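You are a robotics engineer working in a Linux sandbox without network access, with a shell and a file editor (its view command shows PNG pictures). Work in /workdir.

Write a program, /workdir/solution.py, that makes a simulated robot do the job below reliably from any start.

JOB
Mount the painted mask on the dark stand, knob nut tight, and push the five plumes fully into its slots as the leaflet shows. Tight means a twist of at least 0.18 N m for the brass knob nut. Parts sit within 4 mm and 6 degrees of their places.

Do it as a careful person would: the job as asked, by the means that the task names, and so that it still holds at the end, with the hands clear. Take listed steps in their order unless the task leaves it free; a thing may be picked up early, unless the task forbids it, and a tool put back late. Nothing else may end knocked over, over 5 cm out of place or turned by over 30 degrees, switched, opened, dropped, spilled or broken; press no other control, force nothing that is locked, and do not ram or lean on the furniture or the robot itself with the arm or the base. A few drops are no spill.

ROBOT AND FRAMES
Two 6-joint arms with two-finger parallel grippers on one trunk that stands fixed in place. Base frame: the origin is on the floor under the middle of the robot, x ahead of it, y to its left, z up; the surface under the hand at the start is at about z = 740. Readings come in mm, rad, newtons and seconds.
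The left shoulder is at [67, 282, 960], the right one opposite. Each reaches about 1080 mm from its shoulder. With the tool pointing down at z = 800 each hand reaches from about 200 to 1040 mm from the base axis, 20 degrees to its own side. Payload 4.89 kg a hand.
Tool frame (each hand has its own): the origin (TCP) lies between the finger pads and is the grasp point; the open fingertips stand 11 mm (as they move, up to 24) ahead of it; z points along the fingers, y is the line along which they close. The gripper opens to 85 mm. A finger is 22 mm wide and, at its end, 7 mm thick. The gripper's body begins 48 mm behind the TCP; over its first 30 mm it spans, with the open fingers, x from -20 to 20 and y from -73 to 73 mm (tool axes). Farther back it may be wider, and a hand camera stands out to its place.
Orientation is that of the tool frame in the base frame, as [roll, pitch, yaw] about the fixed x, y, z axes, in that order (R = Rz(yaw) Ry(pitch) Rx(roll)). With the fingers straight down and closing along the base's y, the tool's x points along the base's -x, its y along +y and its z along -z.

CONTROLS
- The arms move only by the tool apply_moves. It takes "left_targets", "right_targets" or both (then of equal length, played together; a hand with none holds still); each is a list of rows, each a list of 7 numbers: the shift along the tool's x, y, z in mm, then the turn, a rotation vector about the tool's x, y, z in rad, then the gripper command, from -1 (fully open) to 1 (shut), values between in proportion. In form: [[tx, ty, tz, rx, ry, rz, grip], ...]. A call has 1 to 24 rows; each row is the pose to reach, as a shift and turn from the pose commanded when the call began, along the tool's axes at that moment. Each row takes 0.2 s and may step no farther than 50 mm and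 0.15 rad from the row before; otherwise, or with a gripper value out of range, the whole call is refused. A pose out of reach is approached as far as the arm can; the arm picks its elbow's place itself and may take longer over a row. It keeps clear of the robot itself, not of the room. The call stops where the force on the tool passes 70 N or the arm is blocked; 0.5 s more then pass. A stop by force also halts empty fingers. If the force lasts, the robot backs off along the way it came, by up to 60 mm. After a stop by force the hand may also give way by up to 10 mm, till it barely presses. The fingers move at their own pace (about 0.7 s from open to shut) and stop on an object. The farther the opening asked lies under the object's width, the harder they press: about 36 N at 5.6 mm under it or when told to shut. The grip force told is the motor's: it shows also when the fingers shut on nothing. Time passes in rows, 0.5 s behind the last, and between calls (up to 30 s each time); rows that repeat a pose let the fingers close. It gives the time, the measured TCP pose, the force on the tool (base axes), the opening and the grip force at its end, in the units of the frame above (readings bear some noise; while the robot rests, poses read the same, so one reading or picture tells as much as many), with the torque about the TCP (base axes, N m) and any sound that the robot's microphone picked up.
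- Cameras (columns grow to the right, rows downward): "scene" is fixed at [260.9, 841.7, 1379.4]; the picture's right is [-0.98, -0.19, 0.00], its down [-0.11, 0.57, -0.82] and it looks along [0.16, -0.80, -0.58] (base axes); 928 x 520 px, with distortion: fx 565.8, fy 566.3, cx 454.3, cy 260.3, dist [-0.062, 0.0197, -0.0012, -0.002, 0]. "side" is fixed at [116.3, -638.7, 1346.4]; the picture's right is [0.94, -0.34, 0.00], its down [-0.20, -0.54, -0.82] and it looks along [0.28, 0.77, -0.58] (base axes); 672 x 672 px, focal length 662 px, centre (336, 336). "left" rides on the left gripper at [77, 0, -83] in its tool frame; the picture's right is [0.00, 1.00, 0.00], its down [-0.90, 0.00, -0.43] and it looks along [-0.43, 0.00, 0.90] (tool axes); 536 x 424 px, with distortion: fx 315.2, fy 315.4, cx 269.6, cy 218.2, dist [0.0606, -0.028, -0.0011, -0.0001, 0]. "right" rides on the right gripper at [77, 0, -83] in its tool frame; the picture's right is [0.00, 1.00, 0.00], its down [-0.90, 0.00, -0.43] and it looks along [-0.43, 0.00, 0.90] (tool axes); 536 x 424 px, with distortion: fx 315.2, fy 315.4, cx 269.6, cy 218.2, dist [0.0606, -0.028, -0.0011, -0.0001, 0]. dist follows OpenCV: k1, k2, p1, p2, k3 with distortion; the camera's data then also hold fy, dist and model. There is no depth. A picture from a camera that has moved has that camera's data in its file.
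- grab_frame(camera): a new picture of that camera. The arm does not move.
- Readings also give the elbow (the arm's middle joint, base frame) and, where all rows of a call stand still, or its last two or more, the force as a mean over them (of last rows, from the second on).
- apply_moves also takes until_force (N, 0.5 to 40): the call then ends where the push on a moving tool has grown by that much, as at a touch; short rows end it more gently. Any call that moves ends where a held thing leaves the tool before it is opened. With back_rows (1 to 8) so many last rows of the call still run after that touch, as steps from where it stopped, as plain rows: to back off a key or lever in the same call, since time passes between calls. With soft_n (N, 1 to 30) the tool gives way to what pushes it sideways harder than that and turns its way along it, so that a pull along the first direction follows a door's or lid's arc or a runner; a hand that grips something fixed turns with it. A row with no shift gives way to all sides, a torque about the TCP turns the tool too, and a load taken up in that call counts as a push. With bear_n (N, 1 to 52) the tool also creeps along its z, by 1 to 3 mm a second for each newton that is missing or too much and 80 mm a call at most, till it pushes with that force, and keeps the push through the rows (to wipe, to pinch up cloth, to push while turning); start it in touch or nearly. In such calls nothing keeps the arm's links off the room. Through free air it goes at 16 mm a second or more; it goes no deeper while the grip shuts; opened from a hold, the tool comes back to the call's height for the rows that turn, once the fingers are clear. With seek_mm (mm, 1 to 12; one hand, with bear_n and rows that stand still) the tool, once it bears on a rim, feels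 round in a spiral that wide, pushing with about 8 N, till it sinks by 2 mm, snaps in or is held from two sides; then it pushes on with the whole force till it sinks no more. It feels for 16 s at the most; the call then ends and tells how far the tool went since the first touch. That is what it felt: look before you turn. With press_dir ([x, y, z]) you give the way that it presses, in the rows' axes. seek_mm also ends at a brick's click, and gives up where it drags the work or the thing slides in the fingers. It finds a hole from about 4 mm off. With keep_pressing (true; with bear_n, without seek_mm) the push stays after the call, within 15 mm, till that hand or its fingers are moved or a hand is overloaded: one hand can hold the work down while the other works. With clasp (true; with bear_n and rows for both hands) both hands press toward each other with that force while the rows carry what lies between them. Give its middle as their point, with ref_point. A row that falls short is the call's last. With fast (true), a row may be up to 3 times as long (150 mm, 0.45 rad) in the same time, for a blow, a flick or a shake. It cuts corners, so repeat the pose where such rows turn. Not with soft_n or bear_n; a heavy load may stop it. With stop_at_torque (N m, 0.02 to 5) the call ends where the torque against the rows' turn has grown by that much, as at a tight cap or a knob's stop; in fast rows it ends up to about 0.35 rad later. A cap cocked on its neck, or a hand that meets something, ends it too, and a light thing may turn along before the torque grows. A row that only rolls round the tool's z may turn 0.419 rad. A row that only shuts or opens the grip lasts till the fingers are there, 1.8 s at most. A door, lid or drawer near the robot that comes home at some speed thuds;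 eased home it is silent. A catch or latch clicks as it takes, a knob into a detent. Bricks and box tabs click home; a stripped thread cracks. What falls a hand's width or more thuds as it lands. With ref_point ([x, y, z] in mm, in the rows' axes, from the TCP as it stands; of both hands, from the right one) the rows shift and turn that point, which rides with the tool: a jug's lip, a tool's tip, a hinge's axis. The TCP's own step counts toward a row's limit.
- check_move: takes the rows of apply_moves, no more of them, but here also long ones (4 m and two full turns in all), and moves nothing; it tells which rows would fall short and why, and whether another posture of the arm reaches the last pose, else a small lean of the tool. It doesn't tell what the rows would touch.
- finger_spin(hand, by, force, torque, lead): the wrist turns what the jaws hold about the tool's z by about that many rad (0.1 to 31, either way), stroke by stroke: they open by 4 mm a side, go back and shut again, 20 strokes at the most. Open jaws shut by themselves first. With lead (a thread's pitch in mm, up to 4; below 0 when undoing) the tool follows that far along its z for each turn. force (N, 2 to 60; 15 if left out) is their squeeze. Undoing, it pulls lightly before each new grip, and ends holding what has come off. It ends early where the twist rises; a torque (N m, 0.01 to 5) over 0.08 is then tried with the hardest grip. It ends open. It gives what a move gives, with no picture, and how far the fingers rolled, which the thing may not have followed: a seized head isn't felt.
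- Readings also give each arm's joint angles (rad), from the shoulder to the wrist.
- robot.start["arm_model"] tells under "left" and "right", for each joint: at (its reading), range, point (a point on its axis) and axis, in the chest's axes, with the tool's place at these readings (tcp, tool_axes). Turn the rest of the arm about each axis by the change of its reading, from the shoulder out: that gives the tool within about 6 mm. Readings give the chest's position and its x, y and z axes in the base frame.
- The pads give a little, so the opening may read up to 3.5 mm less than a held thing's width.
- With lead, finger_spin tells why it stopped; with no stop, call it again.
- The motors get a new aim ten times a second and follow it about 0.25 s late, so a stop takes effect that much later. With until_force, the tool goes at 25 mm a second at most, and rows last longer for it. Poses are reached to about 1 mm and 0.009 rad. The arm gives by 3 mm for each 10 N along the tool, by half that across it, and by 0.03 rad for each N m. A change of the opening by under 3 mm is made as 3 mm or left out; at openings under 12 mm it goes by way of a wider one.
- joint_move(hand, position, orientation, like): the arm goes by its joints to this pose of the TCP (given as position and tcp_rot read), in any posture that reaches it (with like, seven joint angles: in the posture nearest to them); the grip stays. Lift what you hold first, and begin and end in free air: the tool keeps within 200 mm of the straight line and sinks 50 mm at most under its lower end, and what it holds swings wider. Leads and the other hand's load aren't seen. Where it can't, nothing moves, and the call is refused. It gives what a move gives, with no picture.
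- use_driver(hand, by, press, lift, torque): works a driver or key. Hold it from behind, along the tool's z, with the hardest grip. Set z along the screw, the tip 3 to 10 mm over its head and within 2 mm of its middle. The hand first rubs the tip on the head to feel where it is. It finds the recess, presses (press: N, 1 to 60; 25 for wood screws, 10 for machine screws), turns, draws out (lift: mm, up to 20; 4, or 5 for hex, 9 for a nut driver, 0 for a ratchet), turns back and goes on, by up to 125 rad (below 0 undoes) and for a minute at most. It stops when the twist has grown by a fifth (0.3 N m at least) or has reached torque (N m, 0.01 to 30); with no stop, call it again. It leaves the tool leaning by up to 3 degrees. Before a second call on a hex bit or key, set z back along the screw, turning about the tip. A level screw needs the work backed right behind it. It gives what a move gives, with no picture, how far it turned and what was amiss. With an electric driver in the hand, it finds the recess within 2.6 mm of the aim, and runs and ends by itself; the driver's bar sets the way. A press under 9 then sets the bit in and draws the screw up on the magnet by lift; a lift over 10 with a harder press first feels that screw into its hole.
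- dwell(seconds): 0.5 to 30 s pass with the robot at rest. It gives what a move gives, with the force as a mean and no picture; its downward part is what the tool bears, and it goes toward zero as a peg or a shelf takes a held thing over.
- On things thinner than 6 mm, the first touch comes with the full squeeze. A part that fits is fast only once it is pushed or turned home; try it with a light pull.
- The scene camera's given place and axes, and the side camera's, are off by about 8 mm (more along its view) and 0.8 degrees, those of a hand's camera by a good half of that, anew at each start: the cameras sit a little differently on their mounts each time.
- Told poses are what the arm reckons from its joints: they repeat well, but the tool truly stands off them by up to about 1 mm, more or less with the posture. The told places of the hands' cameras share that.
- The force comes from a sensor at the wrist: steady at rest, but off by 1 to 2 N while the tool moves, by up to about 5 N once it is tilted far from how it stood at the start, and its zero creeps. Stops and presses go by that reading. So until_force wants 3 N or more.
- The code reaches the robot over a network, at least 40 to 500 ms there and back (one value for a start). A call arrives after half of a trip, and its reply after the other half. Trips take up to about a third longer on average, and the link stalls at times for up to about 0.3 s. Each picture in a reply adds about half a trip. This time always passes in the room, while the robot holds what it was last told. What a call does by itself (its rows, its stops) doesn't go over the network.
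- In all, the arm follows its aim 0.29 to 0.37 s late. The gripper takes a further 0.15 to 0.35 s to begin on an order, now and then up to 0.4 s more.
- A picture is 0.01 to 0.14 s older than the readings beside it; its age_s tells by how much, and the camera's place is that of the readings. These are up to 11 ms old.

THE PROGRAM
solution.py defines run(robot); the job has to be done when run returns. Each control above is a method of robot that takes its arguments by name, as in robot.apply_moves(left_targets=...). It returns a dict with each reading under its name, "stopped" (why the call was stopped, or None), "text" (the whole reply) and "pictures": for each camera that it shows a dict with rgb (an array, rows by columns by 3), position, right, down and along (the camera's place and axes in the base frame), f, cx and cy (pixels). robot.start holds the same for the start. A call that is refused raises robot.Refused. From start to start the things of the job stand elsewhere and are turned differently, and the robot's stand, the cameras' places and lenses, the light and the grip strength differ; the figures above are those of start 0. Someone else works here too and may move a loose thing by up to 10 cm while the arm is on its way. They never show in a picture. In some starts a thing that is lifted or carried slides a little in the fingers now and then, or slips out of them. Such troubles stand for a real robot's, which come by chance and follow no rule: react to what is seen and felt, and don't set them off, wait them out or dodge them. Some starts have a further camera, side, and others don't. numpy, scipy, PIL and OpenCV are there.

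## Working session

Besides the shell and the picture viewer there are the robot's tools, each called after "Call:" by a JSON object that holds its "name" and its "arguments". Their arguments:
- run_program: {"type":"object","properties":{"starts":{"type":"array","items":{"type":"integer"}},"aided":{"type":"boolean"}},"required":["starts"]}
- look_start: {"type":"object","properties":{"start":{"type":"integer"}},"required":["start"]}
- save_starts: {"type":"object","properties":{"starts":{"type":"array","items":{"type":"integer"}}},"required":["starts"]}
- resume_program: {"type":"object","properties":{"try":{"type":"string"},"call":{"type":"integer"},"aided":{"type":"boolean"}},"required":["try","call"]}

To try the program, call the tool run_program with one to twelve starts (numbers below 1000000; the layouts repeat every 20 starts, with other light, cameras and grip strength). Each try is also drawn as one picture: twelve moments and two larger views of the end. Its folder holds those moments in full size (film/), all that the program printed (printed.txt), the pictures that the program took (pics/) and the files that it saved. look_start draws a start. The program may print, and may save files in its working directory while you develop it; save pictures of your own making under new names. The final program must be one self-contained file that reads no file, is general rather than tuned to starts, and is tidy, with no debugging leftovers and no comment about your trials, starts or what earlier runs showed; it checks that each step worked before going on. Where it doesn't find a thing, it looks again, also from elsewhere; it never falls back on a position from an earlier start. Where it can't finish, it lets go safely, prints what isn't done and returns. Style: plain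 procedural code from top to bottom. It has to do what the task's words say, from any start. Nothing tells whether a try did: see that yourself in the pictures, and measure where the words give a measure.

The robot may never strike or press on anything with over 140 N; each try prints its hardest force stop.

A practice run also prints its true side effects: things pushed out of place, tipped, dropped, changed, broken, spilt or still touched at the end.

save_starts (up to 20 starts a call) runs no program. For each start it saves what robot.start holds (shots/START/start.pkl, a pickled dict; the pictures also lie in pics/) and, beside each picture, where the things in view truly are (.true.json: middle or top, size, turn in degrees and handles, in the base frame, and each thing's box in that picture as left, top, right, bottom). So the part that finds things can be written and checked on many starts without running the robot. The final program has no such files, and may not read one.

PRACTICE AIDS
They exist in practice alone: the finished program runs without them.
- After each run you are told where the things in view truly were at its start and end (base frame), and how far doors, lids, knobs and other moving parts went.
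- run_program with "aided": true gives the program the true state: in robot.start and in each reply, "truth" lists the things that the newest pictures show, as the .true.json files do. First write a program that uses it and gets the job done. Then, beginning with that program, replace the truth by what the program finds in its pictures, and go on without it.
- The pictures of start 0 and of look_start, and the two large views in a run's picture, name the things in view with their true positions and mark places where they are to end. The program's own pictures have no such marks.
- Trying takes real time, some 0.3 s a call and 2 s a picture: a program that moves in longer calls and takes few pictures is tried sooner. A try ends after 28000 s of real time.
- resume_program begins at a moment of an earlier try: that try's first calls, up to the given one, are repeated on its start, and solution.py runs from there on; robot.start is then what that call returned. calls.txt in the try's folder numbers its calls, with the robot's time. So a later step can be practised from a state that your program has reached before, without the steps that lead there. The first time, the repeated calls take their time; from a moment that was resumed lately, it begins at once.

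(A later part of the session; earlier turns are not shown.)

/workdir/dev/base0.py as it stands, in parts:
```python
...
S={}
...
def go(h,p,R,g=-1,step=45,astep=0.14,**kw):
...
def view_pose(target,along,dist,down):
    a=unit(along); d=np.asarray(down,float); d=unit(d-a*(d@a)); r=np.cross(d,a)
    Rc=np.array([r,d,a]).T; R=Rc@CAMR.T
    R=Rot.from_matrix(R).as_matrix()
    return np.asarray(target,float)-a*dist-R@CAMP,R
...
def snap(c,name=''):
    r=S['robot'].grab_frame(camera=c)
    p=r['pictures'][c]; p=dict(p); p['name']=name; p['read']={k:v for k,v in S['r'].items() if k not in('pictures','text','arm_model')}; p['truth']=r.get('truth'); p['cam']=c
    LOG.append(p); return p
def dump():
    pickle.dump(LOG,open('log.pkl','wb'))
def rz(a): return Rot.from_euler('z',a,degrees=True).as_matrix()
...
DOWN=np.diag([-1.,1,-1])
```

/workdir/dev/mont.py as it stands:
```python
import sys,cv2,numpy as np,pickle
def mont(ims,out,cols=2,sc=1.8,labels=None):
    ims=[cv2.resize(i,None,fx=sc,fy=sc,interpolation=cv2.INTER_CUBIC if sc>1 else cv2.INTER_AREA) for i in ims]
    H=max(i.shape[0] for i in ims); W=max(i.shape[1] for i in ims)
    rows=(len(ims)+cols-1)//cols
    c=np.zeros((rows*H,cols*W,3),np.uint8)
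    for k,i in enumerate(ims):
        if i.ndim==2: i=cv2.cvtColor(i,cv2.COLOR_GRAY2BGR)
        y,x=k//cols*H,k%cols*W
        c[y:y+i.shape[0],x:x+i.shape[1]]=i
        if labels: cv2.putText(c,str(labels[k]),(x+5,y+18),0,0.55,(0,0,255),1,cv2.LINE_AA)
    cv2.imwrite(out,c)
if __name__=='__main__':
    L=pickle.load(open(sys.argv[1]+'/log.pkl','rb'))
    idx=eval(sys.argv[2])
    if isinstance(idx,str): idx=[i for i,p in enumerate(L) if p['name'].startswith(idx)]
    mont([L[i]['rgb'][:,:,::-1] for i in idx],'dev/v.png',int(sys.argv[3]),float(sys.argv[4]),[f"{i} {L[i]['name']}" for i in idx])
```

View /workdir/dev/v1.png

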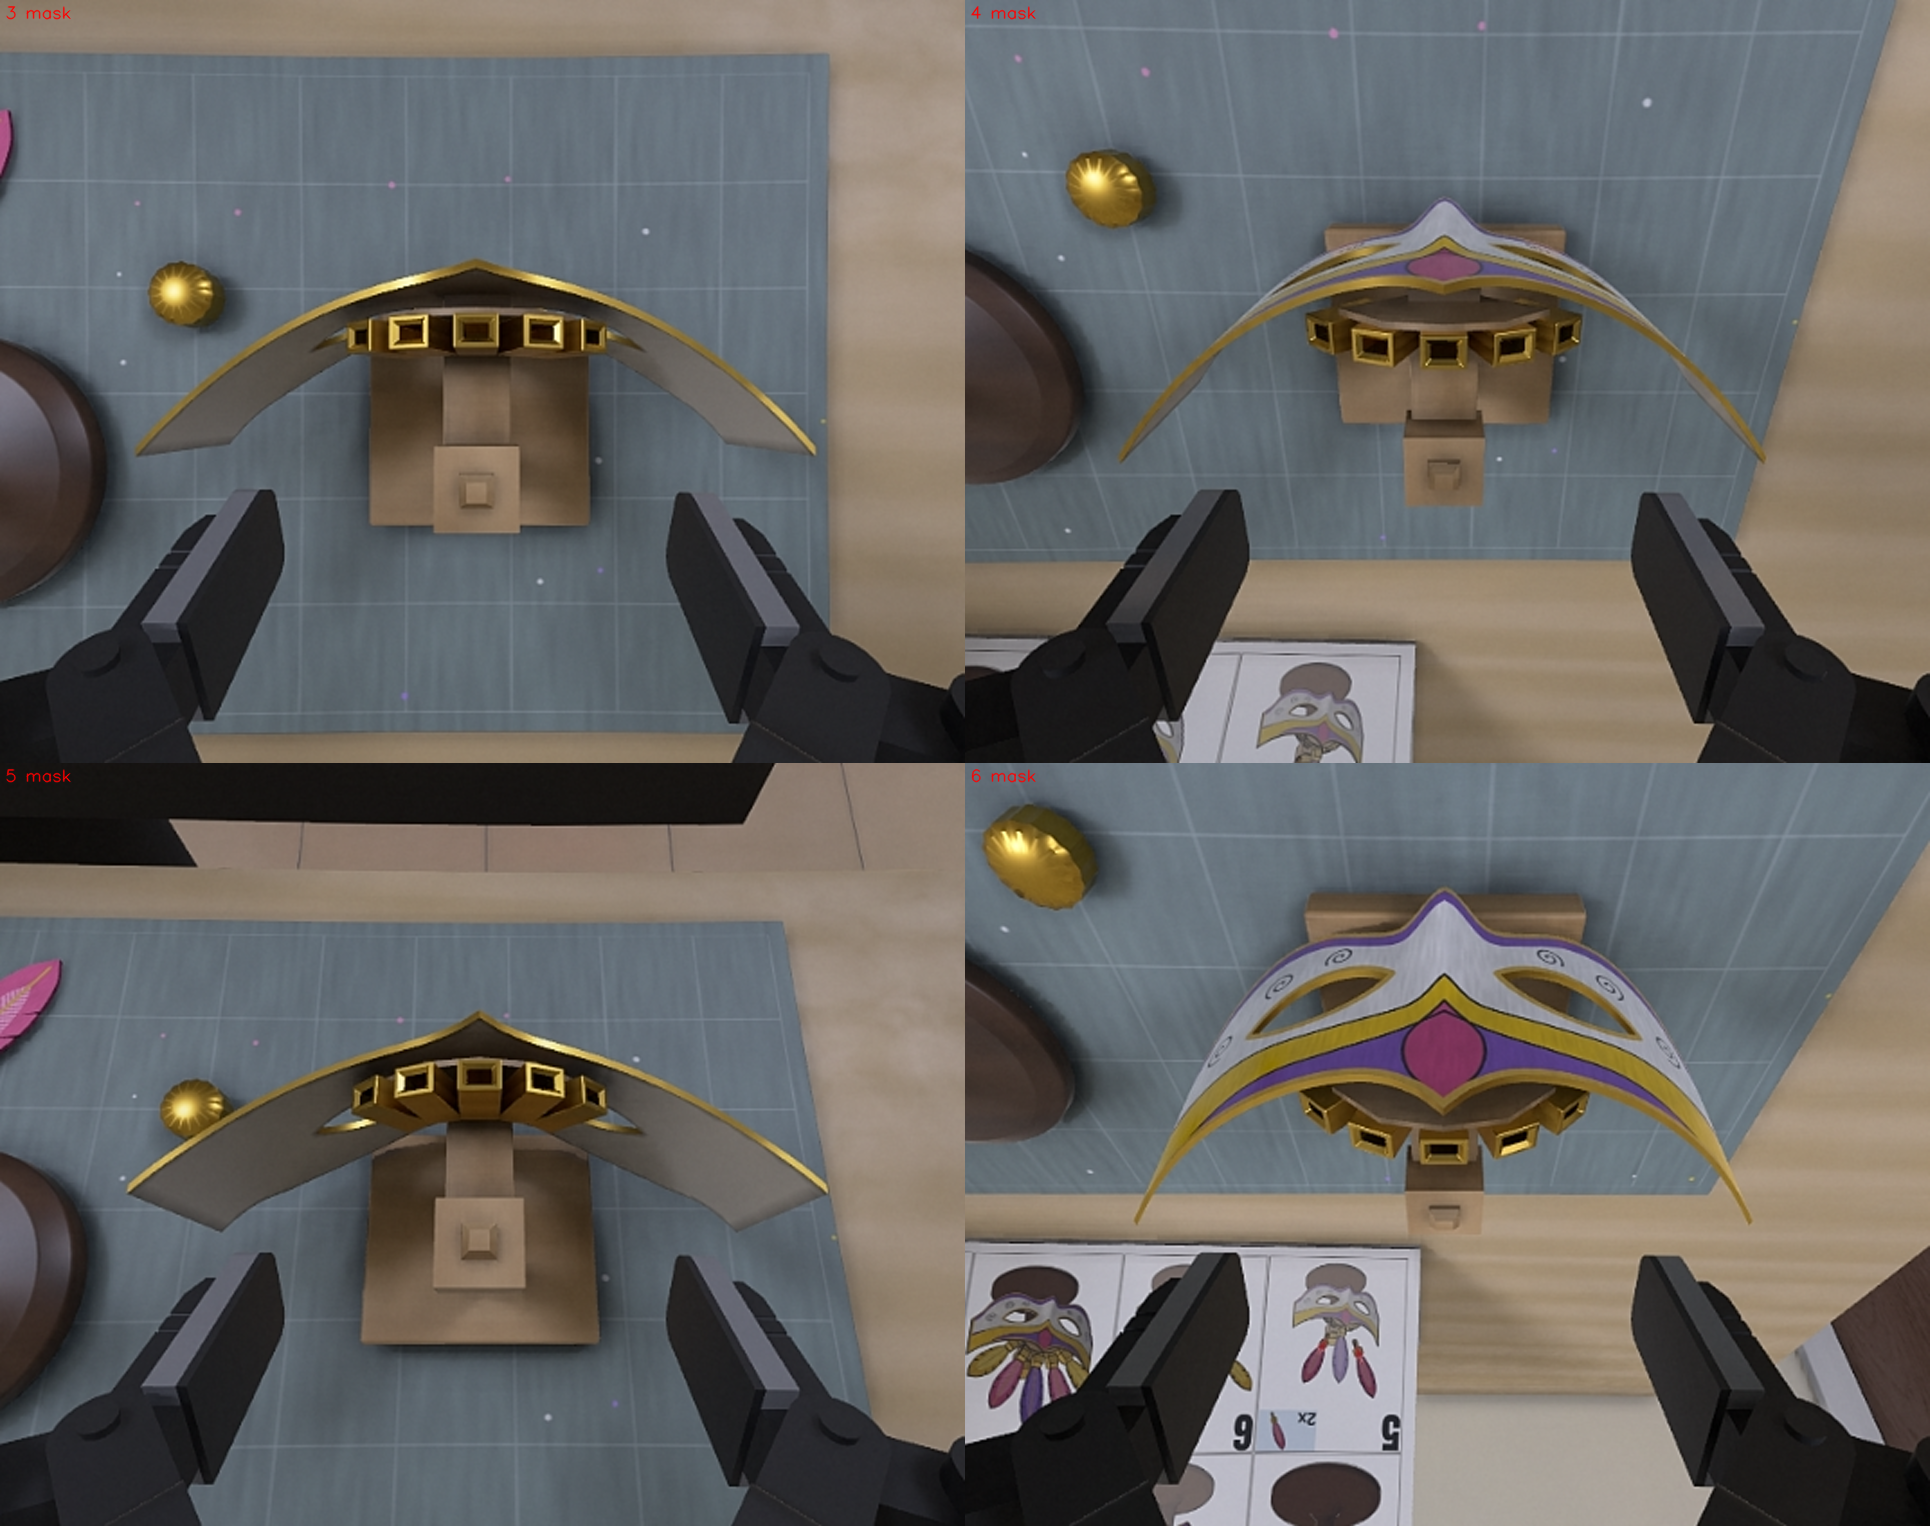

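View /workdir/dev/v.png

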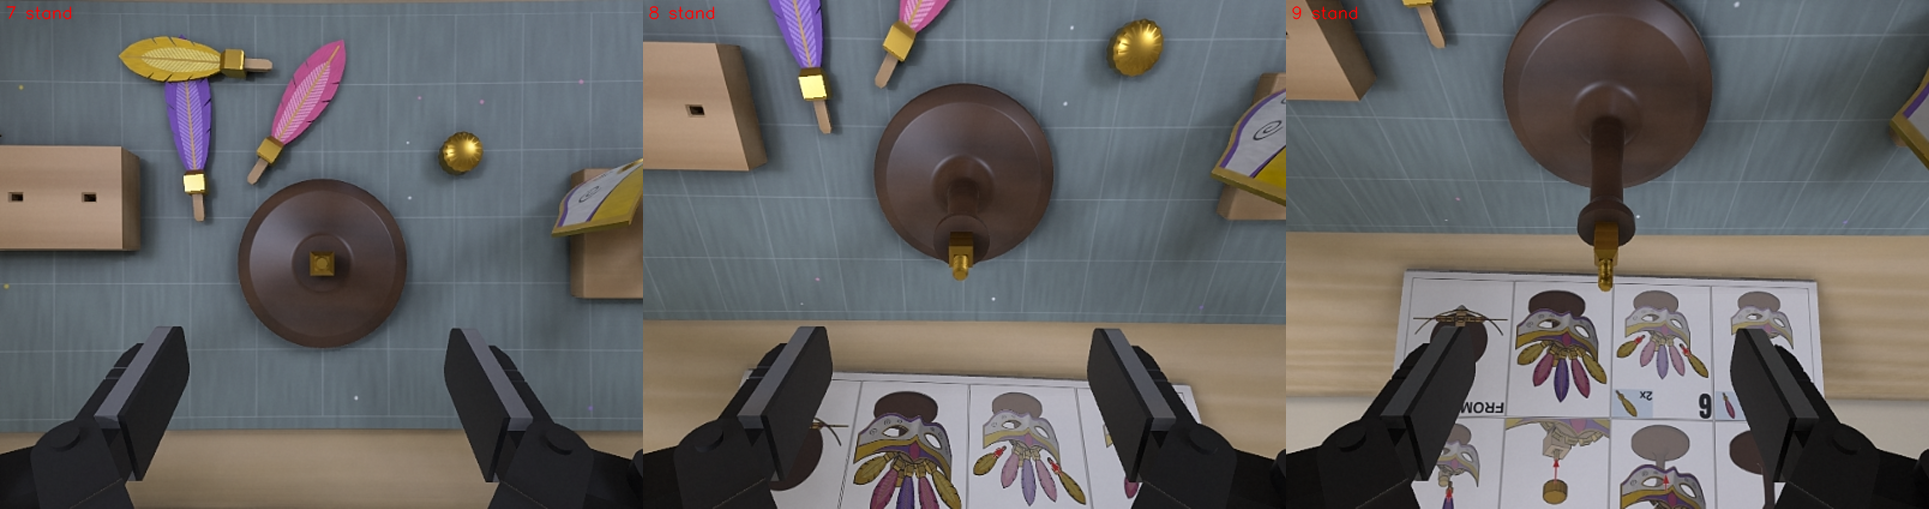

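```bash
cd /workdir && cat dev/base0.py > solution.py; cat >> solution.py <<'E'
def look(h,target,az,el,dist,name,g=-1,roll=0):
    # az: horizontal direction the camera looks toward; el: angle from straight down
    a=rz(az)@np.array([np.sin(np.radians(el)),0,-np.cos(np.radians(el))])
    dn=rz(az+roll)@np.array([1.,0,0])+np.array([0,0,0.3 if el>60 else 0])
    p,R=view_pose(target,a,dist,dn)
    go(h,p,R,g); S['r']=S['robot'].dwell(seconds=0.5); snap(h,name)
def run(robot):
    S['robot']=robot; S['r']=robot.start
    go('left',[450,300,1050],DOWN)
    go('right',[450,-350,1050],DOWN)
    for az,el,roll in ((0,0,0),(0,25,0),(45,25,0),(90,25,0),(90,0,0),(135,25,0),(160,35,0),(160,55,0),(100,55,0),(90,10,0),(0,-20,0),(-45,25,0),(-90,25,0),(-90,55,0),(-135,25,0),(-150,50,0),(-90,0,0)):
        look('left',[405,395,845],az,el,160,f'mask {az} {el}',roll=roll)
    go('left',[450,300,1050],DOWN)
    for az,el in ((0,0),(0,30),(0,60),(45,30),(45,60),(90,30),(90,0),(0,10),(-45,40),(-90,30),(-90,65),(-135,30),(-90,0)):
        look('left',[439,160,880],az,el,135,f'stand {az} {el}')
    go('left',[400,200,1050],DOWN)
    go('left',[330,150,980],DOWN)
    for az,el in ((0,0),(0,20),(-45,25),(-90,0),(-90,35),(-135,0),(-60,0)):
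        look('left',[340,95,750],az,el,175,f'plume {az} {el}')
    go('left',[330,200,1000],DOWN)
    for az,el in ((0,0),(0,35)):
        look('left',[350,261,760],az,el,160,f'nut {az} {el}')
    go('left',[330,200,1000],DOWN)
    go('left',[450,350,1100],DOWN)
    for az,el in ((0,0),(0,25),(45,25),(90,30),(90,50),(135,20),(90,0),(0,10),(-45,25),(-90,25),(-135,20),(-60,0)):
        look('right',[340,-230,750],az,el,200,f'plumeR {az} {el}')
    go('right',[450,-100,1050],DOWN)
    dump()
E
```

```text
(no output)
```

Call:
{"name": "run_program", "arguments": {"starts": [0], "aided": true}}

```text
start 0: the program ran to its end; ended at 193 s after 162 calls; force stops 1, the hardest at 110 N; side effects: none; picture: runs/003_start0/film.png
truly, at the start (base frame, mm): dark mask stand middle [439.0, 160.0, 821.0], turned -90.0 degrees; painted festival mask middle [402.0, 395.0, 818.0], turned -90.0 degrees; yellow plume middle [291.0, 66.0, 754.0], turned -4.0 degrees; pink plume middle [308.0, -277.0, 744.0], turned 93.0 degrees; purple plume middle [339.0, 63.0, 753.0], turned -84.0 degrees; pink plume middle [326.0, 141.0, 753.0], turned -123.0 degrees; yellow plume middle [343.0, -134.0, 754.0], turned -3.0 degrees; brass knob nut middle [359.0, 261.0, 758.0], turned -2.0 degrees; plume holder middle [395.0, -95.0, 762.0], turned -90.0 degrees; plume leaflet middle [727.0, 164.0, 873.0], turned -92.0 degrees; pale mask rest middle [417.0, 395.0, 801.0], turned -90.0 degrees; plume project board middle [404.0, 160.0, 744.0], turned -90.0 degrees
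truly, at the end (base frame, mm): dark mask stand middle [439.0, 160.0, 821.0], turned -90.0 degrees; painted festival mask middle [403.0, 398.0, 818.0], turned -88.0 degrees; yellow plume middle [291.0, 66.0, 754.0], turned -4.0 degrees; pink plume middle [308.0, -277.0, 744.0], turned 93.0 degrees; purple plume middle [339.0, 63.0, 753.0], turned -84.0 degrees; pink plume middle [326.0, 141.0, 753.0], turned -123.0 degrees; yellow plume middle [343.0, -134.0, 754.0], turned -3.0 degrees; brass knob nut middle [359.0, 261.0, 758.0], turned -2.0 degrees; plume holder middle [395.0, -95.0, 762.0], turned -90.0 degrees; pale mask rest middle [418.0, 398.0, 801.0], turned -88.0 degrees; plume project board middle [404.0, 160.0, 744.0], turned -90.0 degrees; plume leaflet middle [727.0, 164.0, 873.0], turned -92.0 degrees
.4 -0.1] 0.0067 None [] t 89.6
go left [445.  154.  922.3] err [ 0.3 -0.5  0.1] 0.0076 None [] t 93.1
go left [439.  144.2 920.2] err [-0.3  0.6 -0.6] 0.0035 None [] t 96.5
go left [439.  170.1 922. ] err [0.2 0.5 0.2] 0.0021 None [] t 99.6
go left [427.8 148.8 920.2] err [ 0.3 -0.5  0.4] 0.005 None [] t 103.3
go left [439.  126.2 906.9] err [-0.3  0.1 -0. ] 0.0055 None [] t 106.9
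go left [ 400  200 1050] err [ 0.6 -0.4  0.2] 0.0065 None [] t 111.4
go left [330 150 980] err [ 0.1  0.7 -0.1] 0.0065 None [] t 113.0
go left [373.8  95.  816.9] err [-0.6 -0.5 -0.6] 0.0088 None [] t 114.7
go left [348.8  95.  824.4] err [ 0.2 -0.2  0.7] 0.0024 None [] t 117.3
go left [341.6  93.4 824.9] err [ 0.3  0.3 -0.5] 0.0065 None [] t 120.6
go left [340.   61.2 816.9] err [-0.3 -0.1  0.4] 0.005 None [] t 124.2
go left [340.  105.7 824.2] err [-0.4  0.3 -0.2] 0.006 None [] t 127.3
go left [316.1  71.1 816.9] err [ 0.1 -0.4 -0.2] 0.006 None [] t 131.0
go left [356.9  65.8 816.9] err [ 0.3 -0.3 -0.1] 0.0053 None [] t 135.2
go left [ 330  200 1000] err [ 0.   0.  -0.5] 0.0046 None [] t 139.1
go left [383.8 261.  811.9] err [-3.7 -3.6 12.7] 0.0222 stopped in row 5 (left hand): the force on the tool passed its limit at 110 N (the readings are from after the stop); the commanded pose is now the measured one [] t 141.1
go left [347.9 261.  821.9] err [0.  0.3 0.1] 0.0057 None [] t 144.2
go left [ 330  200 1000] err [-0.5 -0.4  0.4] 0.007 None [] t 147.3
go left [ 450  350 1100] err [ 0.8  1.1 -1.5] 0.0111 None [] t 149.1
go right [ 373.8 -230.   841.9] err [ 0.   0.1 -0.2] 0.005 None [] t 151.1
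go right [ 331.8 -230.   847.6] err [0.  0.4 0.6] 0.0055 None [] t 154.0
go right [ 334.2 -235.8  847.6] err [-0.1 -0.5 -0.7] 0.0102 None [] t 157.4
go right [ 340.  -246.7  846.5] err [-0.   0.   0.4] 0.008 None [] t 160.7
go right [ 340.  -278.7  835. ] err [-0.4  0.1 -0.3] 0.0055 None [] t 163.4
go right [ 339.8 -229.8  847.9] err [ 0.5 -0.3  0.4] 0.0072 None [] t 166.9
go right [ 340.  -196.2  841.9] err [-0.1  0.4  0.1] 0.0081 None [] t 170.5
go right [ 357.3 -230.   846.4] err [-0.3 -0.4 -0.1] 0.0104 None [] t 175.0
go right [ 334.2 -224.2  847.6] err [-0.1  0.3  0.5] 0.0057 None [] t 178.3
go right [ 340.  -221.8  847.6] err [-0.1 -0.4  0.1] 0.0085 None [] t 181.7
go right [ 339.8 -230.2  847.9] err [ 0.3  0.5 -0.4] 0.0026 None [] t 185.0
go right [ 356.9 -259.2  841.9] err [-0.3 -0.9  0.6] 0.0057 None [] t 189.2
go right [ 450 -100 1050] err [-0.2  0.5 -0.6] 0.0062 None [] t 193.1
```

```bash
cd /workdir; cut -c1-150 runs/003_start0/printed.txt | head -24; cat > dev/crop.py <<'E'
import sys,pickle; sys.path.insert(0,'dev')
from mont import *
L=pickle.load(open(sys.argv[1]+'/log.pkl','rb'))
idx=eval(sys.argv[2]); x0,y0,x1,y1=eval(sys.argv[3])
mont([L[i]['rgb'][y0:y1,x0:x1,::-1] for i in idx],'dev/v.png',int(sys.argv[4]),float(sys.argv[5]),[f"{i} {L[i]['name']}" for i in idx])
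E
python3 dev/crop.py runs/003_start0 "[3,5,6,7,8,13,14,15,10]" 160,130,380,320 3 2.8
```

```text
go left [ 450  300 1050] err [-0.4  0.1  0.1] 0.0034 None [] t 1.6
go right [ 450 -350 1050] err [-0.1 -0.2  0.1] 0.0041 None [] t 3.4
go left [438.8 395.  896.9] err [-0.2  0.6 -0.2] 0.0048 None [] t 5.2
go left [413.7 395.  906.3] err [ 0.  -0.3  0.1] 0.0104 None [] t 8.2
go left [411.1 401.1 906.3] err [ 0.1 -0.  -0.1] 0.0087 None [] t 11.6
go left [405.  403.7 906.3] err [-0.6  0.6 -0. ] 0.0035 None [] t 15.0
go left [405.  428.8 896.9] err [ 0.6 -0.2  0.5] 0.0045 None [] t 17.9
go left [398.9 401.1 906.3] err [-0.3 -0.2 -0.4] 0.0028 None [] t 21.5
go left [407.  394.3 906.9] err [-0.2  0.2  0.2] 0.003 None [] t 24.5
go left [426.8 387.1 902.5] err [ 0.1 -0.4  0.8] 0.0072 None [] t 27.3
go left [409.  372.2 902.5] err [-0.1  0.1 -0.5] 0.0037 None [] t 31.1
go left [405.  419.2 902. ] err [ 0.5  0.4 -0.1] 0.0023 None [] t 34.4
go left [454.5 395.  882.3] err [ 0.3 -0.2 -0.4] 0.0046 None [] t 38.9
go left [411.1 388.9 906.3] err [-0.3  0.6 -0.7] 0.0025 None [] t 42.6
go left [405.  386.3 906.3] err [ 0.  -0.3  0.8] 0.0051 None [] t 46.0
go left [405.  418.2 902.5] err [-0.1 -0.7  0.1] 0.005 None [] t 48.9
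go left [398.9 388.9 906.3] err [-0.5  0.   0.9] 0.0055 None [] t 52.5
go left [420.7 404.  904.3] err [ 0.6 -0.2 -0.9] 0.0019 None [] t 55.5
go left [405.  361.2 896.9] err [-0.1  0.8 -0.6] 0.0073 None [] t 59.6
go left [ 450  300 1050] err [0.4 0.3 0.1] 0.008 None [] t 64.3
go left [472.8 160.  906.9] err [-1.3  0.4 -0.9] 0.0074 None [] t 66.2
go left [454.8 160.  920.2] err [ 0.7 -0.5  0.3] 0.006 None [] t 69.1
go left [432.6 160.  922.7] err [-0.3 -0.1  0.5] 0.0061 None [] t 72.0
go left [450.2 171.2 920.2] err [-0.3  0.1 -0.2] 0.0038 None [] t 75.5
```

View /workdir/dev/v.png

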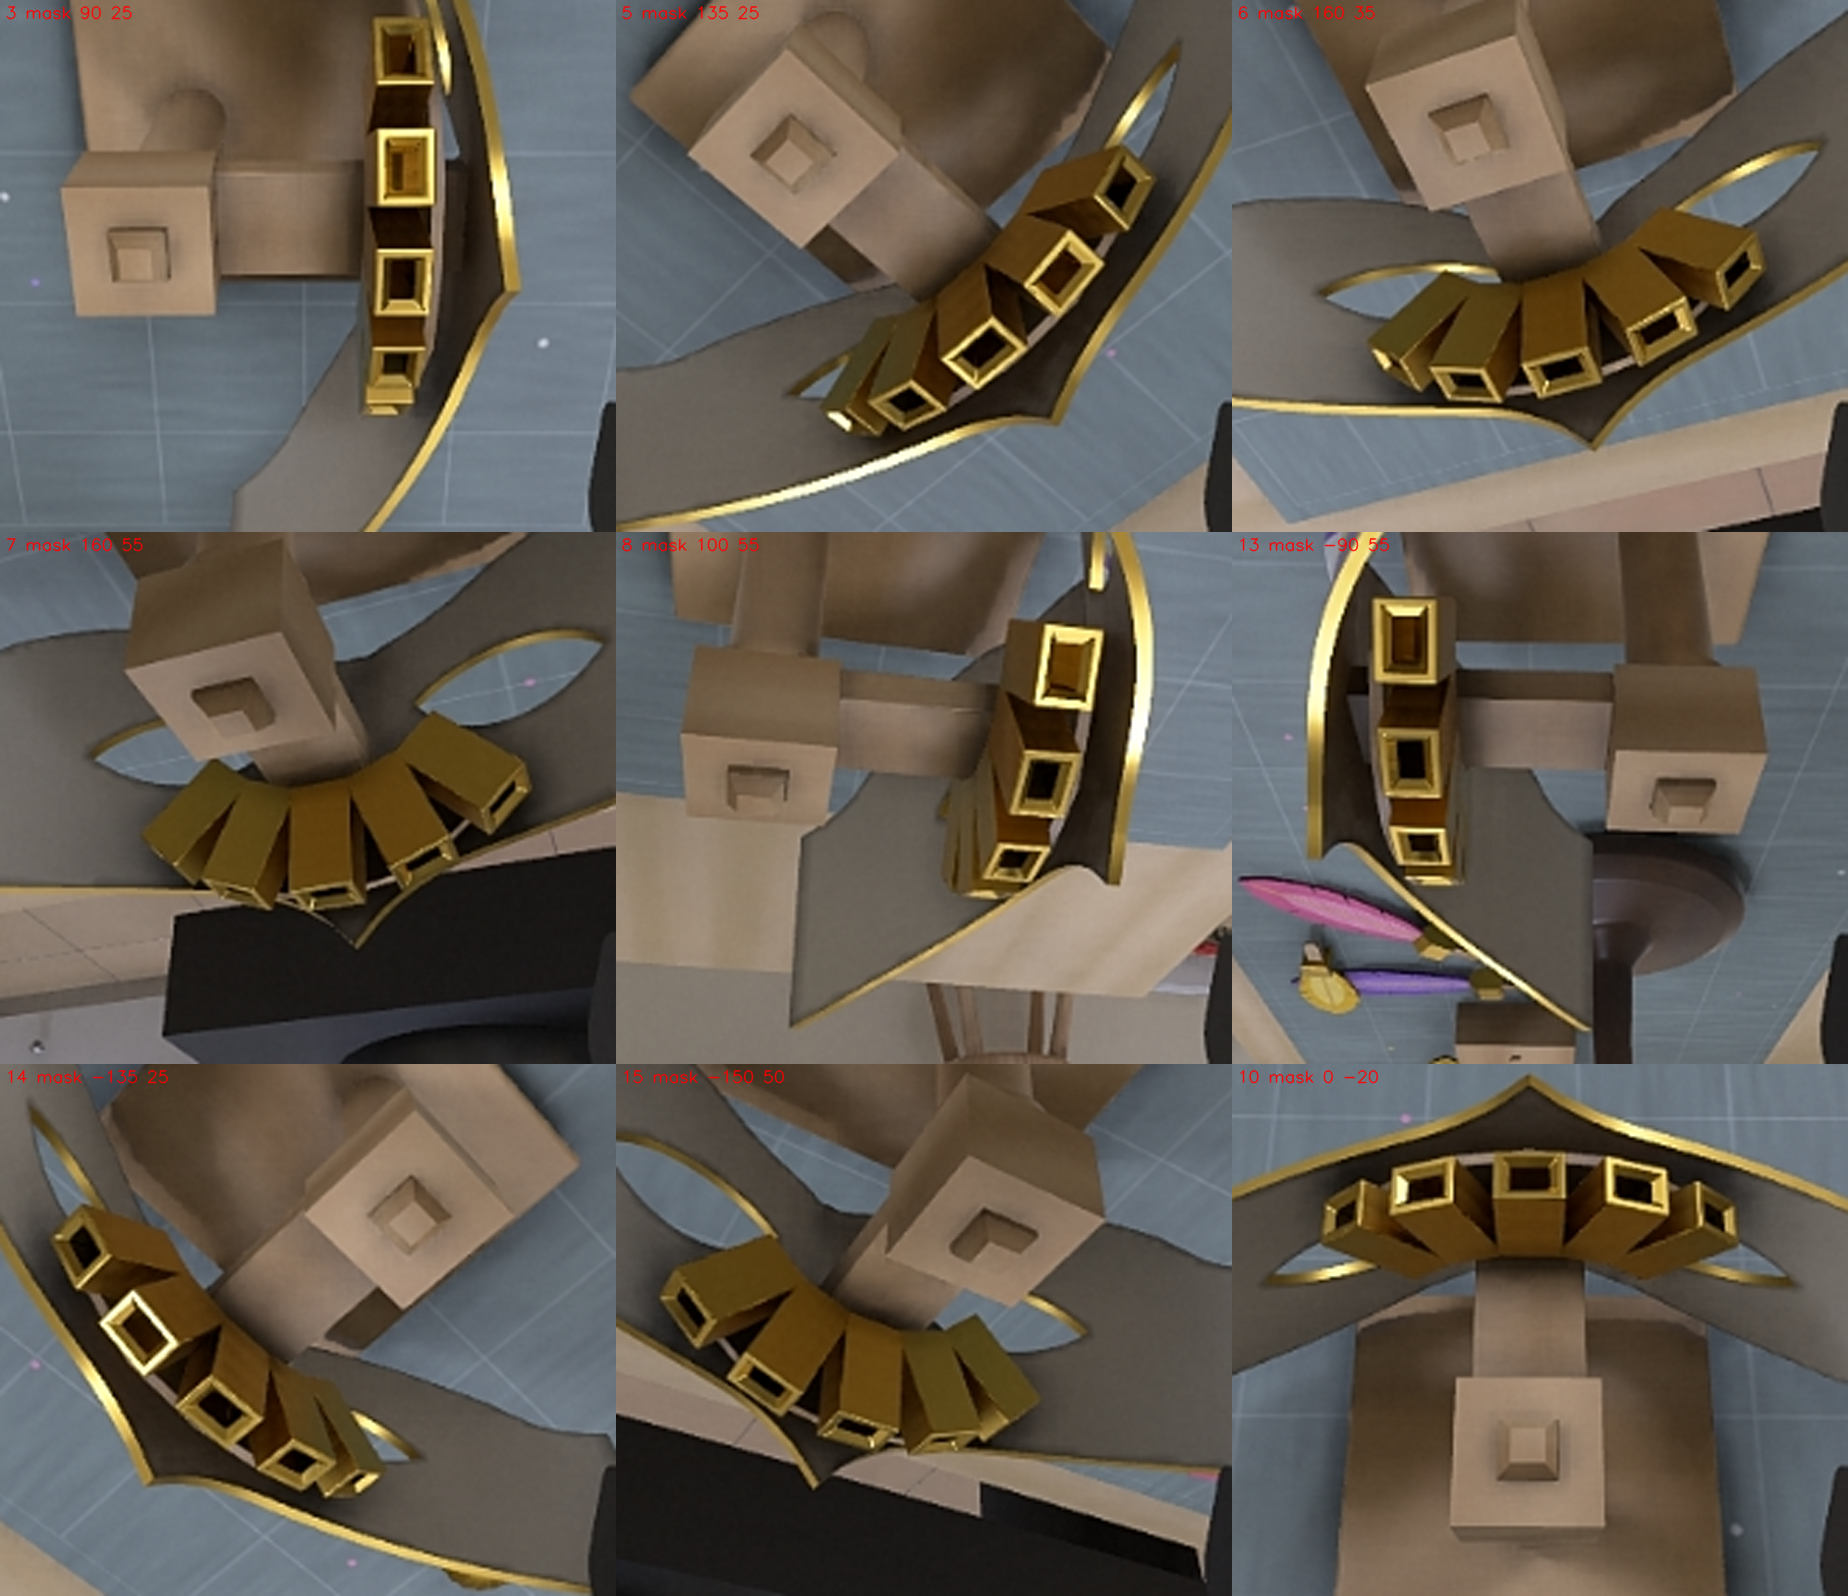

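```bash
cd /workdir && cat > dev/cal0.py <<'E'
import numpy as np, cv2, pickle, sys
from scipy.spatial.transform import Rotation as Rot
from scipy.optimize import least_squares
def rv(w): return Rot.from_rotvec(w).as_matrix()
def cam(p,x=np.zeros(6)):
    R=Rot.from_matrix(np.array([p['right'],p['down'],p['along']]).T).as_matrix()
    K=np.array([[p['f'],0,p['cx']],[0,p.get('fy',p['f']),p['cy']],[0,0,1.]])
    return dict(p=np.array(p['position'])+R@x[:3],R=R@rv(x[3:6]),K=K,dist=np.array(p.get('dist',np.zeros(5)),float),rgb=p['rgb'])
def norm(c,uv): return cv2.undistortPoints(np.asarray(uv,float).reshape(-1,1,2),c['K'],c['dist']).reshape(-1,2)
def rays(c,uv):
    n=norm(c,uv); d=np.c_[n,np.ones(len(n))]@c['R'].T; return d/np.linalg.norm(d,axis=1,keepdims=True)
def proj(c,P):
    Q=(np.asarray(P,float)-c['p'])@c['R']; x=Q[...,0]/Q[...,2]; y=Q[...,1]/Q[...,2]
    k1,k2,p1,p2,k3=c['dist']; r=x*x+y*y; s=1+k1*r+k2*r*r+k3*r**3
    return np.stack([c['K'][0,0]*(x*s+2*p1*x*y+p2*(r+2*x*x))+c['K'][0,2],c['K'][1,1]*(y*s+p1*(r+2*y*y)+2*p2*x*y)+c['K'][1,2]],-1)
def tri(cs,uvs):
    A=np.zeros((3,3));b=np.zeros(3)
    for c,uv in zip(cs,uvs):
        d=rays(c,uv)[0]; M=np.eye(3)-np.outer(d,d); A+=M; b+=M@c['p']
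    P=np.linalg.solve(A,b); return P,[np.round(proj(c,P)-uv,1) for c,uv in zip(cs,uvs)]
def plane(c,uv,z):
    d=rays(c,uv); return c['p']+d*((z-c['p'][2])/d[:,2:3])
def calibrate(pics,verbose=True):
    sift=cv2.SIFT_create(1500,contrastThreshold=0.02,enable_precise_upscale=True); F=[]
    cs=[cam(p) for p in pics]
    for p,c in zip(pics,cs):
        g=cv2.cvtColor(p['rgb'],cv2.COLOR_RGB2GRAY); m=np.full(g.shape,255,np.uint8); m[260:,:175]=0; m[260:,355:]=0
        k,d=sift.detectAndCompute(g,m); uv=np.array([a.pt for a in k]); n=norm(c,uv); n=np.c_[n,np.ones(len(n))]; F.append((n/np.linalg.norm(n,axis=1,keepdims=True),d))
    I,J,A,B=[],[],[],[]; bf=cv2.BFMatcher()
    for i in range(len(pics)):
        for j in range(i):
            if np.linalg.norm(cs[i]['p']-cs[j]['p'])<25: continue
            for m,n in bf.knnMatch(F[i][1],F[j][1],k=2):
                if m.distance<0.7*n.distance: I.append(i);J.append(j);A.append(F[i][0][m.queryIdx]);B.append(F[j][0][m.trainIdx])
    I,J,A,B=map(np.array,(I,J,A,B)); P0=np.array([c['p'] for c in cs]); R0=np.array([c['R'] for c in cs])
    def res(x,k):
        P=P0+R0@x[:3]; R=R0@rv(x[3:6])
        if len(x)>6:
            e=x[6:].reshape(-1,6); P=P+e[:,:3]; R=rv(e[:,3:])@R
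        a=np.einsum('nij,nj->ni',R[I[k]],A[k]); b=np.einsum('nij,nj->ni',R[J[k]],B[k]); t=P[I[k]]-P[J[k]]
        na=np.cross(t,a); nb=np.cross(t,b)
        return 315*(na*b).sum(1)/np.sqrt((na**2).sum(1)+(nb**2).sum(1))
    x=np.zeros(6); al=np.ones(len(I),bool)
    for gate,fs in ((15,2),(4,0.7),(2,0.3)):
        k=np.abs(res(x,al))<gate
        s=least_squares(res,x,args=(k,),loss='cauchy',f_scale=fs,x_scale=[1,1,1,.003,.003,.003]); x=s.x
        if verbose: print(k.sum(),len(k),np.round(x[:3],2),np.round(np.degrees(x[3:]),3),np.median(np.abs(res(x,k))))
    return x,res,k
if __name__=='__main__':
    L=pickle.load(open('runs/003_start0/log.pkl','rb'))
    out={}
    for nm,idx in (('mask',range(17)),('stand',range(17,30)),('plume',range(30,37)),('left',range(37)),('right',range(39,51))):
        print(nm); x,res,k=calibrate([L[i] for i in idx]); out[nm]=x
    pickle.dump(out,open('dev/cal_s0.pkl','wb'))
E
time python3 dev/cal0.py
```

```text
mask
908 1523 [  0.84  -0.73 -64.73] [-0.247  0.28  -0.443] 0.787602486041435
739 1523 [  0.43   0.32 -27.75] [-0.086  0.257 -0.482] 0.4555922650599897
617 1523 [ -0.     0.49 -17.11] [-0.05   0.316 -0.549] 0.312869324736708
stand
980 1383 [ -2.68  -0.79 -21.22] [-0.272  0.771 -0.52 ] 0.4673054839103855
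841 1383 [ -0.97  -0.02 -17.18] [-0.131  0.467 -0.499] 0.3194808561965128
769 1383 [ -0.29   0.18 -10.52] [-0.097  0.341 -0.495] 0.2628149610791827
plume
461 597 [ 0.23 -0.53  0.14] [-0.3    0.175  0.152] 0.262962176460476
418 597 [0.54 0.29 3.97] [-0.05   0.069  0.15 ] 0.20356142658728746
394 597 [0.45 0.49 5.19] [0.015 0.097 0.017] 0.1803015568890851
left
3520 6933 [ 0.34  0.28 -7.12] [-0.062  0.208 -0.388] 0.5329961453747318
2808 6933 [ 0.19  0.26 -7.34] [-0.082  0.238 -0.431] 0.3278282534740001
2496 6933 [ 0.14  0.26 -7.32] [-0.084  0.247 -0.446] 0.2791446829447226
right
1112 1466 [0.08 0.26 2.84] [-0.214 -0.015 -0.887] 0.36860120781665673
969 1466 [ 0.49  0.4  -7.08] [-0.199 -0.138 -0.583] 0.2882947479952681
905 1466 [  0.49   0.41 -11.29] [-0.205 -0.141 -0.602] 0.2566339029562793
real	0m14.442s
user	0m9.403s
sys	0m1.169s
```

```bash
cd /workdir && cat > dev/t1.py <<'E'
import sys; sys.path.insert(0,'dev')
from cal0 import *
np.set_printoptions(precision=1,suppress=True)
L=pickle.load(open('runs/003_start0/log.pkl','rb')); X=pickle.load(open('dev/cal_s0.pkl','rb'))['left']
idx=[3,5,6,7,8,13,14,15,10]
def T(name,*pts):
    cs=[];uv=[]
    for x,y in pts:
        k=int(y//532)*3+int(x//616); cs.append(cam(L[idx[k]],X)); uv.append(np.array([160+(x%616+.5)/2.8-.5,130+(y%532+.5)/2.8-.5]))
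    P,e=tri(cs,uv); print(name,P,np.abs(e).max())
T('hub +x+y',(77,315),(683+6,817),(1605,1528),(1766,752))
T('hub -x+y',(216,315),(829,822),(1603,1379),(1608,749))
T('hub -x-y',(210,185),(838,746),(1456,1378),(1608,829))
T('hub +x-y',(62,187),(682,733),(1451,1526),(1745,832))
T('hub bottom +x-y',(90,152),(698,649))
T('crest',(519,292),(1057,425),(1594,449),(358,947),(1528,1075),(150,1485))
T('wing +y',(792,1027),(1e-9+792,1027.1)) if 0 else 0
T('s0 centre',(403,282),(982,354),(1563,370),(326,897),(1530,1174),(222,1411),(856,1425))
T('s-1 centre',(405,166),(1064,270),(1660,326),(1045,784),(1424,1183),(297,1464),(938,1437))
T('s-2 centre',(402,50),(1122,188),(1740,262),(1070,667),(1346,1215))
T('s+1 centre',(396,372),(910,400),(1468,382),(1634,1186),(139,1332),(764,1387),(1410,763))
T('s+2 centre',(1712,1217),(84,1245),(691,1303),(1404,640))
T('bridge top -y at hub',(217,174),(841,698),)
T('s0 bottom back -y',(1499,1254),(1558,282),(351,789),(902,1322))
T('s0 bottom back +y',(1561,1254),(1520-5,283),(290,793),(848,1315))
T('s0 top back -y',(1494,1198),(377,251),(891,1412))
T('s0 top back +y',(1565,1198),(377,314),(825,1403))
T('s0 top front +y',(1565,1152),(429,314),(817,1436))
E
python3 dev/t1.py; python3 dev/crop.py runs/003_start0 "[17,18,19,20,21,23,25,27]" 220,160,320,280 4 4.5
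```

```text
hub +x+y [445.9 408.5 849.7] 0.8
hub -x+y [419.3 408.4 848.6] 1.8
hub -x-y [420.  382.1 849.1] 0.5
hub +x-y [446.3 382.5 849.7] 1.7
hub bottom +x-y [445.7 382.5 830.4] 0.5
crest [366.9 394.9 864.1] 1.1
s0 centre [385.8 395.4 860.6] 1.9
s-1 centre [385.6 375.8 856.2] 2.0
s-2 centre [386.2 358.9 845.2] 1.9
s+1 centre [385.7 414.7 857.2] 2.3
s+2 centre [385.8 431.1 844.8] 1.5
bridge top -y at hub [419.8 384.8 835.9] 0.2
s0 bottom back -y [391.8 390.4 839.5] 5.0
s0 bottom back +y [391.7 401.8 838.9] 1.5
s0 top back -y [389.8 390.  858. ] 2.4
s0 top back +y [389.2 402.8 859. ] 2.4
s0 top front +y [380.9 401.5 861.2] 0.1
```

View /workdir/dev/v.png

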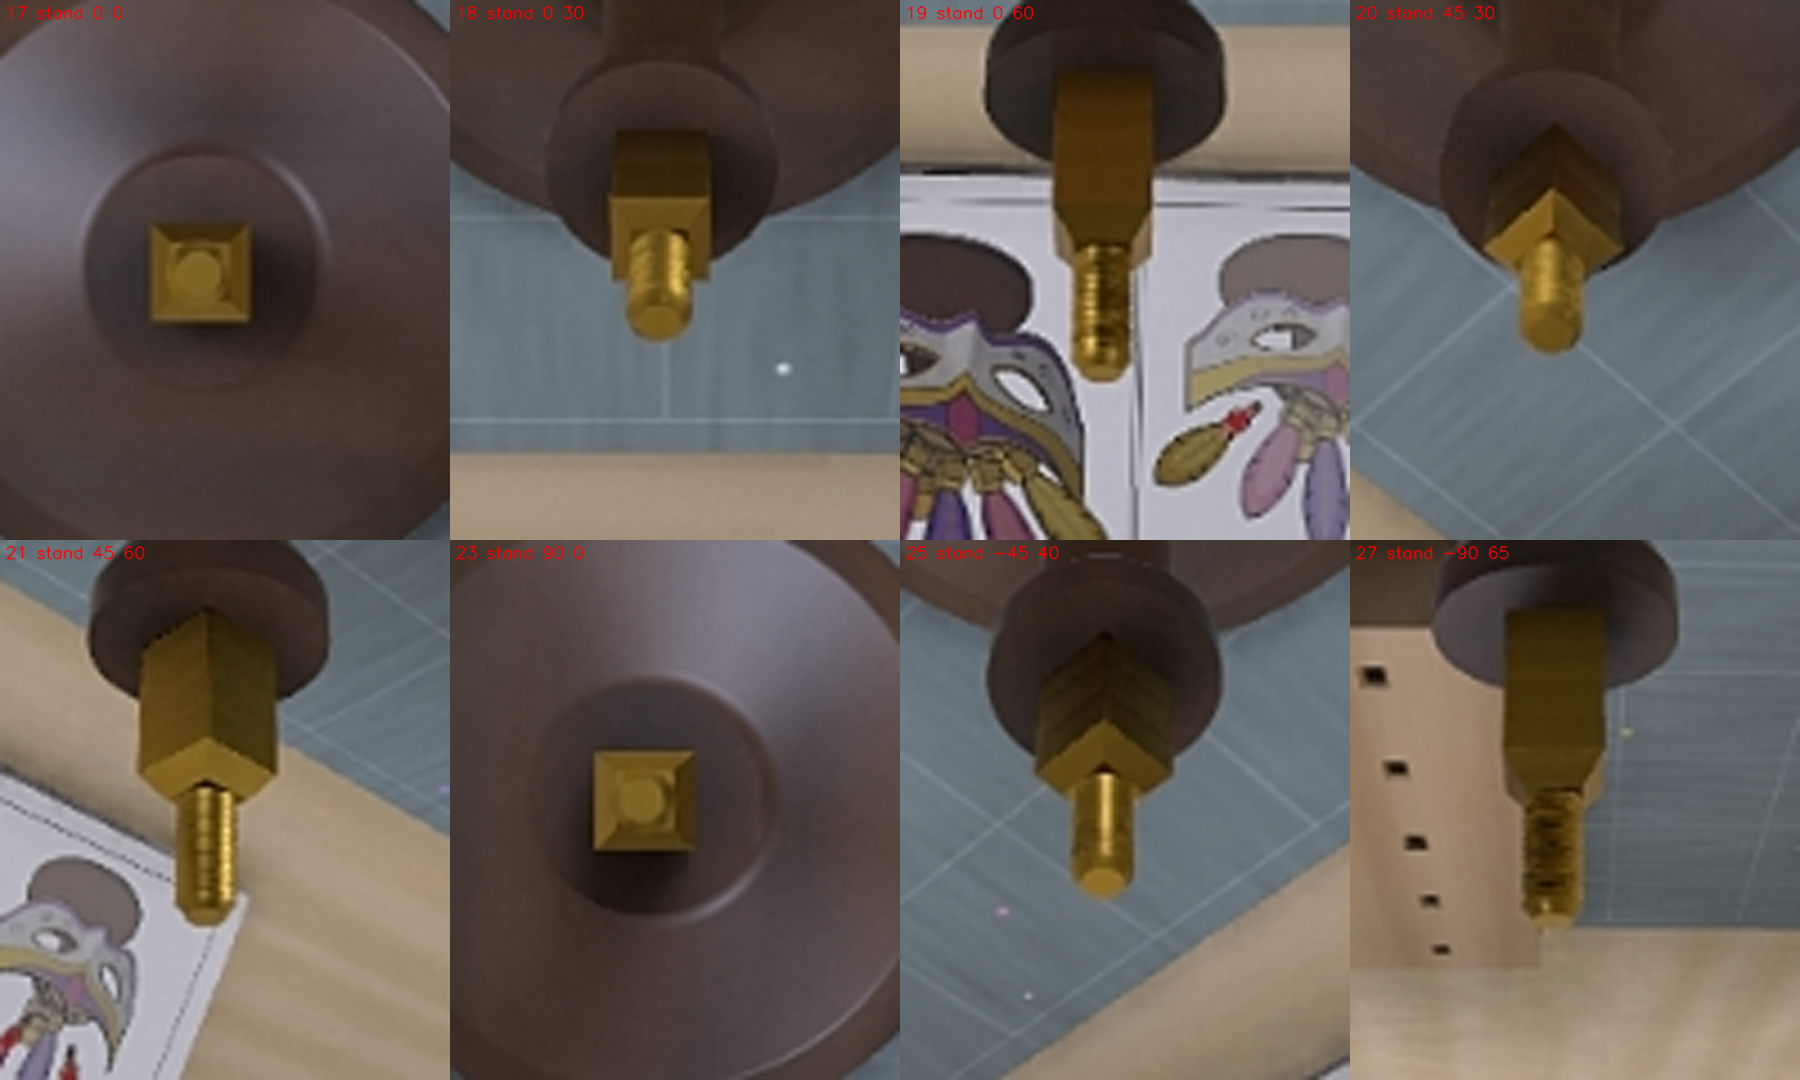

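```bash
cd /workdir && cat > dev/t2.py <<'E'
import sys; sys.path.insert(0,'dev')
from cal0 import *
from mont import mont
np.set_printoptions(precision=1,suppress=True)
L=pickle.load(open('runs/003_start0/log.pkl','rb')); X=pickle.load(open('dev/cal_s0.pkl','rb'))['left']
idx=[17,18,19,20,21,23,25,27]
def T(name,*pts):
    cs=[];uv=[]
    for x,y in pts:
        k=int(y//540)*4+int(x//450); cs.append(cam(L[idx[k]],X)); uv.append(np.array([220+(x%450+.5)/4.5-.5,160+(y%540+.5)/4.5-.5]))
    P,e=tri(cs,uv); print(name,P,np.abs(e).max())
T('stud top',(198,273),(659,322),(1101,371),(1551,333),(206,915),(643,802),(1102,882))
T('peg top -x-y',(151,223),(611,199),(1054,204),(1553,190),(208,738))
T('peg top -x+y',(251,223),(711,199),(1151,204),(1621,243),(277,772),(1105,724))
T('peg bot -x-y',(616,130),(1058,73),(1555,124),(209,608))
T('peg bot -x+y',(705,130),(1149,73),(1105,632))
ims=[]
def ortho(c,O,a,b,ra,rb,s):
    A,B=np.meshgrid(np.arange(*ra,1/s),np.arange(*rb,1/s)); uv=proj(c,O+A[...,None]*a+B[...,None]*b).astype(np.float32)
    im=cv2.remap(c['rgb'],uv[...,0],uv[...,1],cv2.INTER_CUBIC)[:,:,::-1].copy()
    for t in range(ra[0]//10*10,ra[1],10):
        x=int((t-ra[0])*s); cv2.line(im,(x,0),(x,8),(255,255,255)); cv2.putText(im,str(t),(x,20),0,.35,(255,255,255))
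    return im
for i in (30,33,34):
  for C,yaw in (([326,141,753],-123),([339,63,753],-84),([291,66,754],-4)):
    w=np.array([np.cos(np.radians(yaw)),np.sin(np.radians(yaw)),0]); l=np.array([w[1],-w[0],-0.05])
    ims.append(ortho(cam(L[i],X),np.array(C),l,w,(-78,78),(-22,22),4))
mont(ims,'dev/v1.png',3,1)
E
python3 dev/t2.py; python3 dev/crop.py runs/003_start0 "[43,42,34,38]" 140,90,400,280 2 3.6
```

```text
stud top [439.1 160.3 892.9] 0.5
peg top -x-y [434.2 155.4 877.3] 0.4
peg top -x+y [434.2 165.2 877. ] 1.5
peg bot -x-y [434.1 155.4 861.3] 0.4
peg bot -x+y [434.4 165.  860.7] 0.4
```

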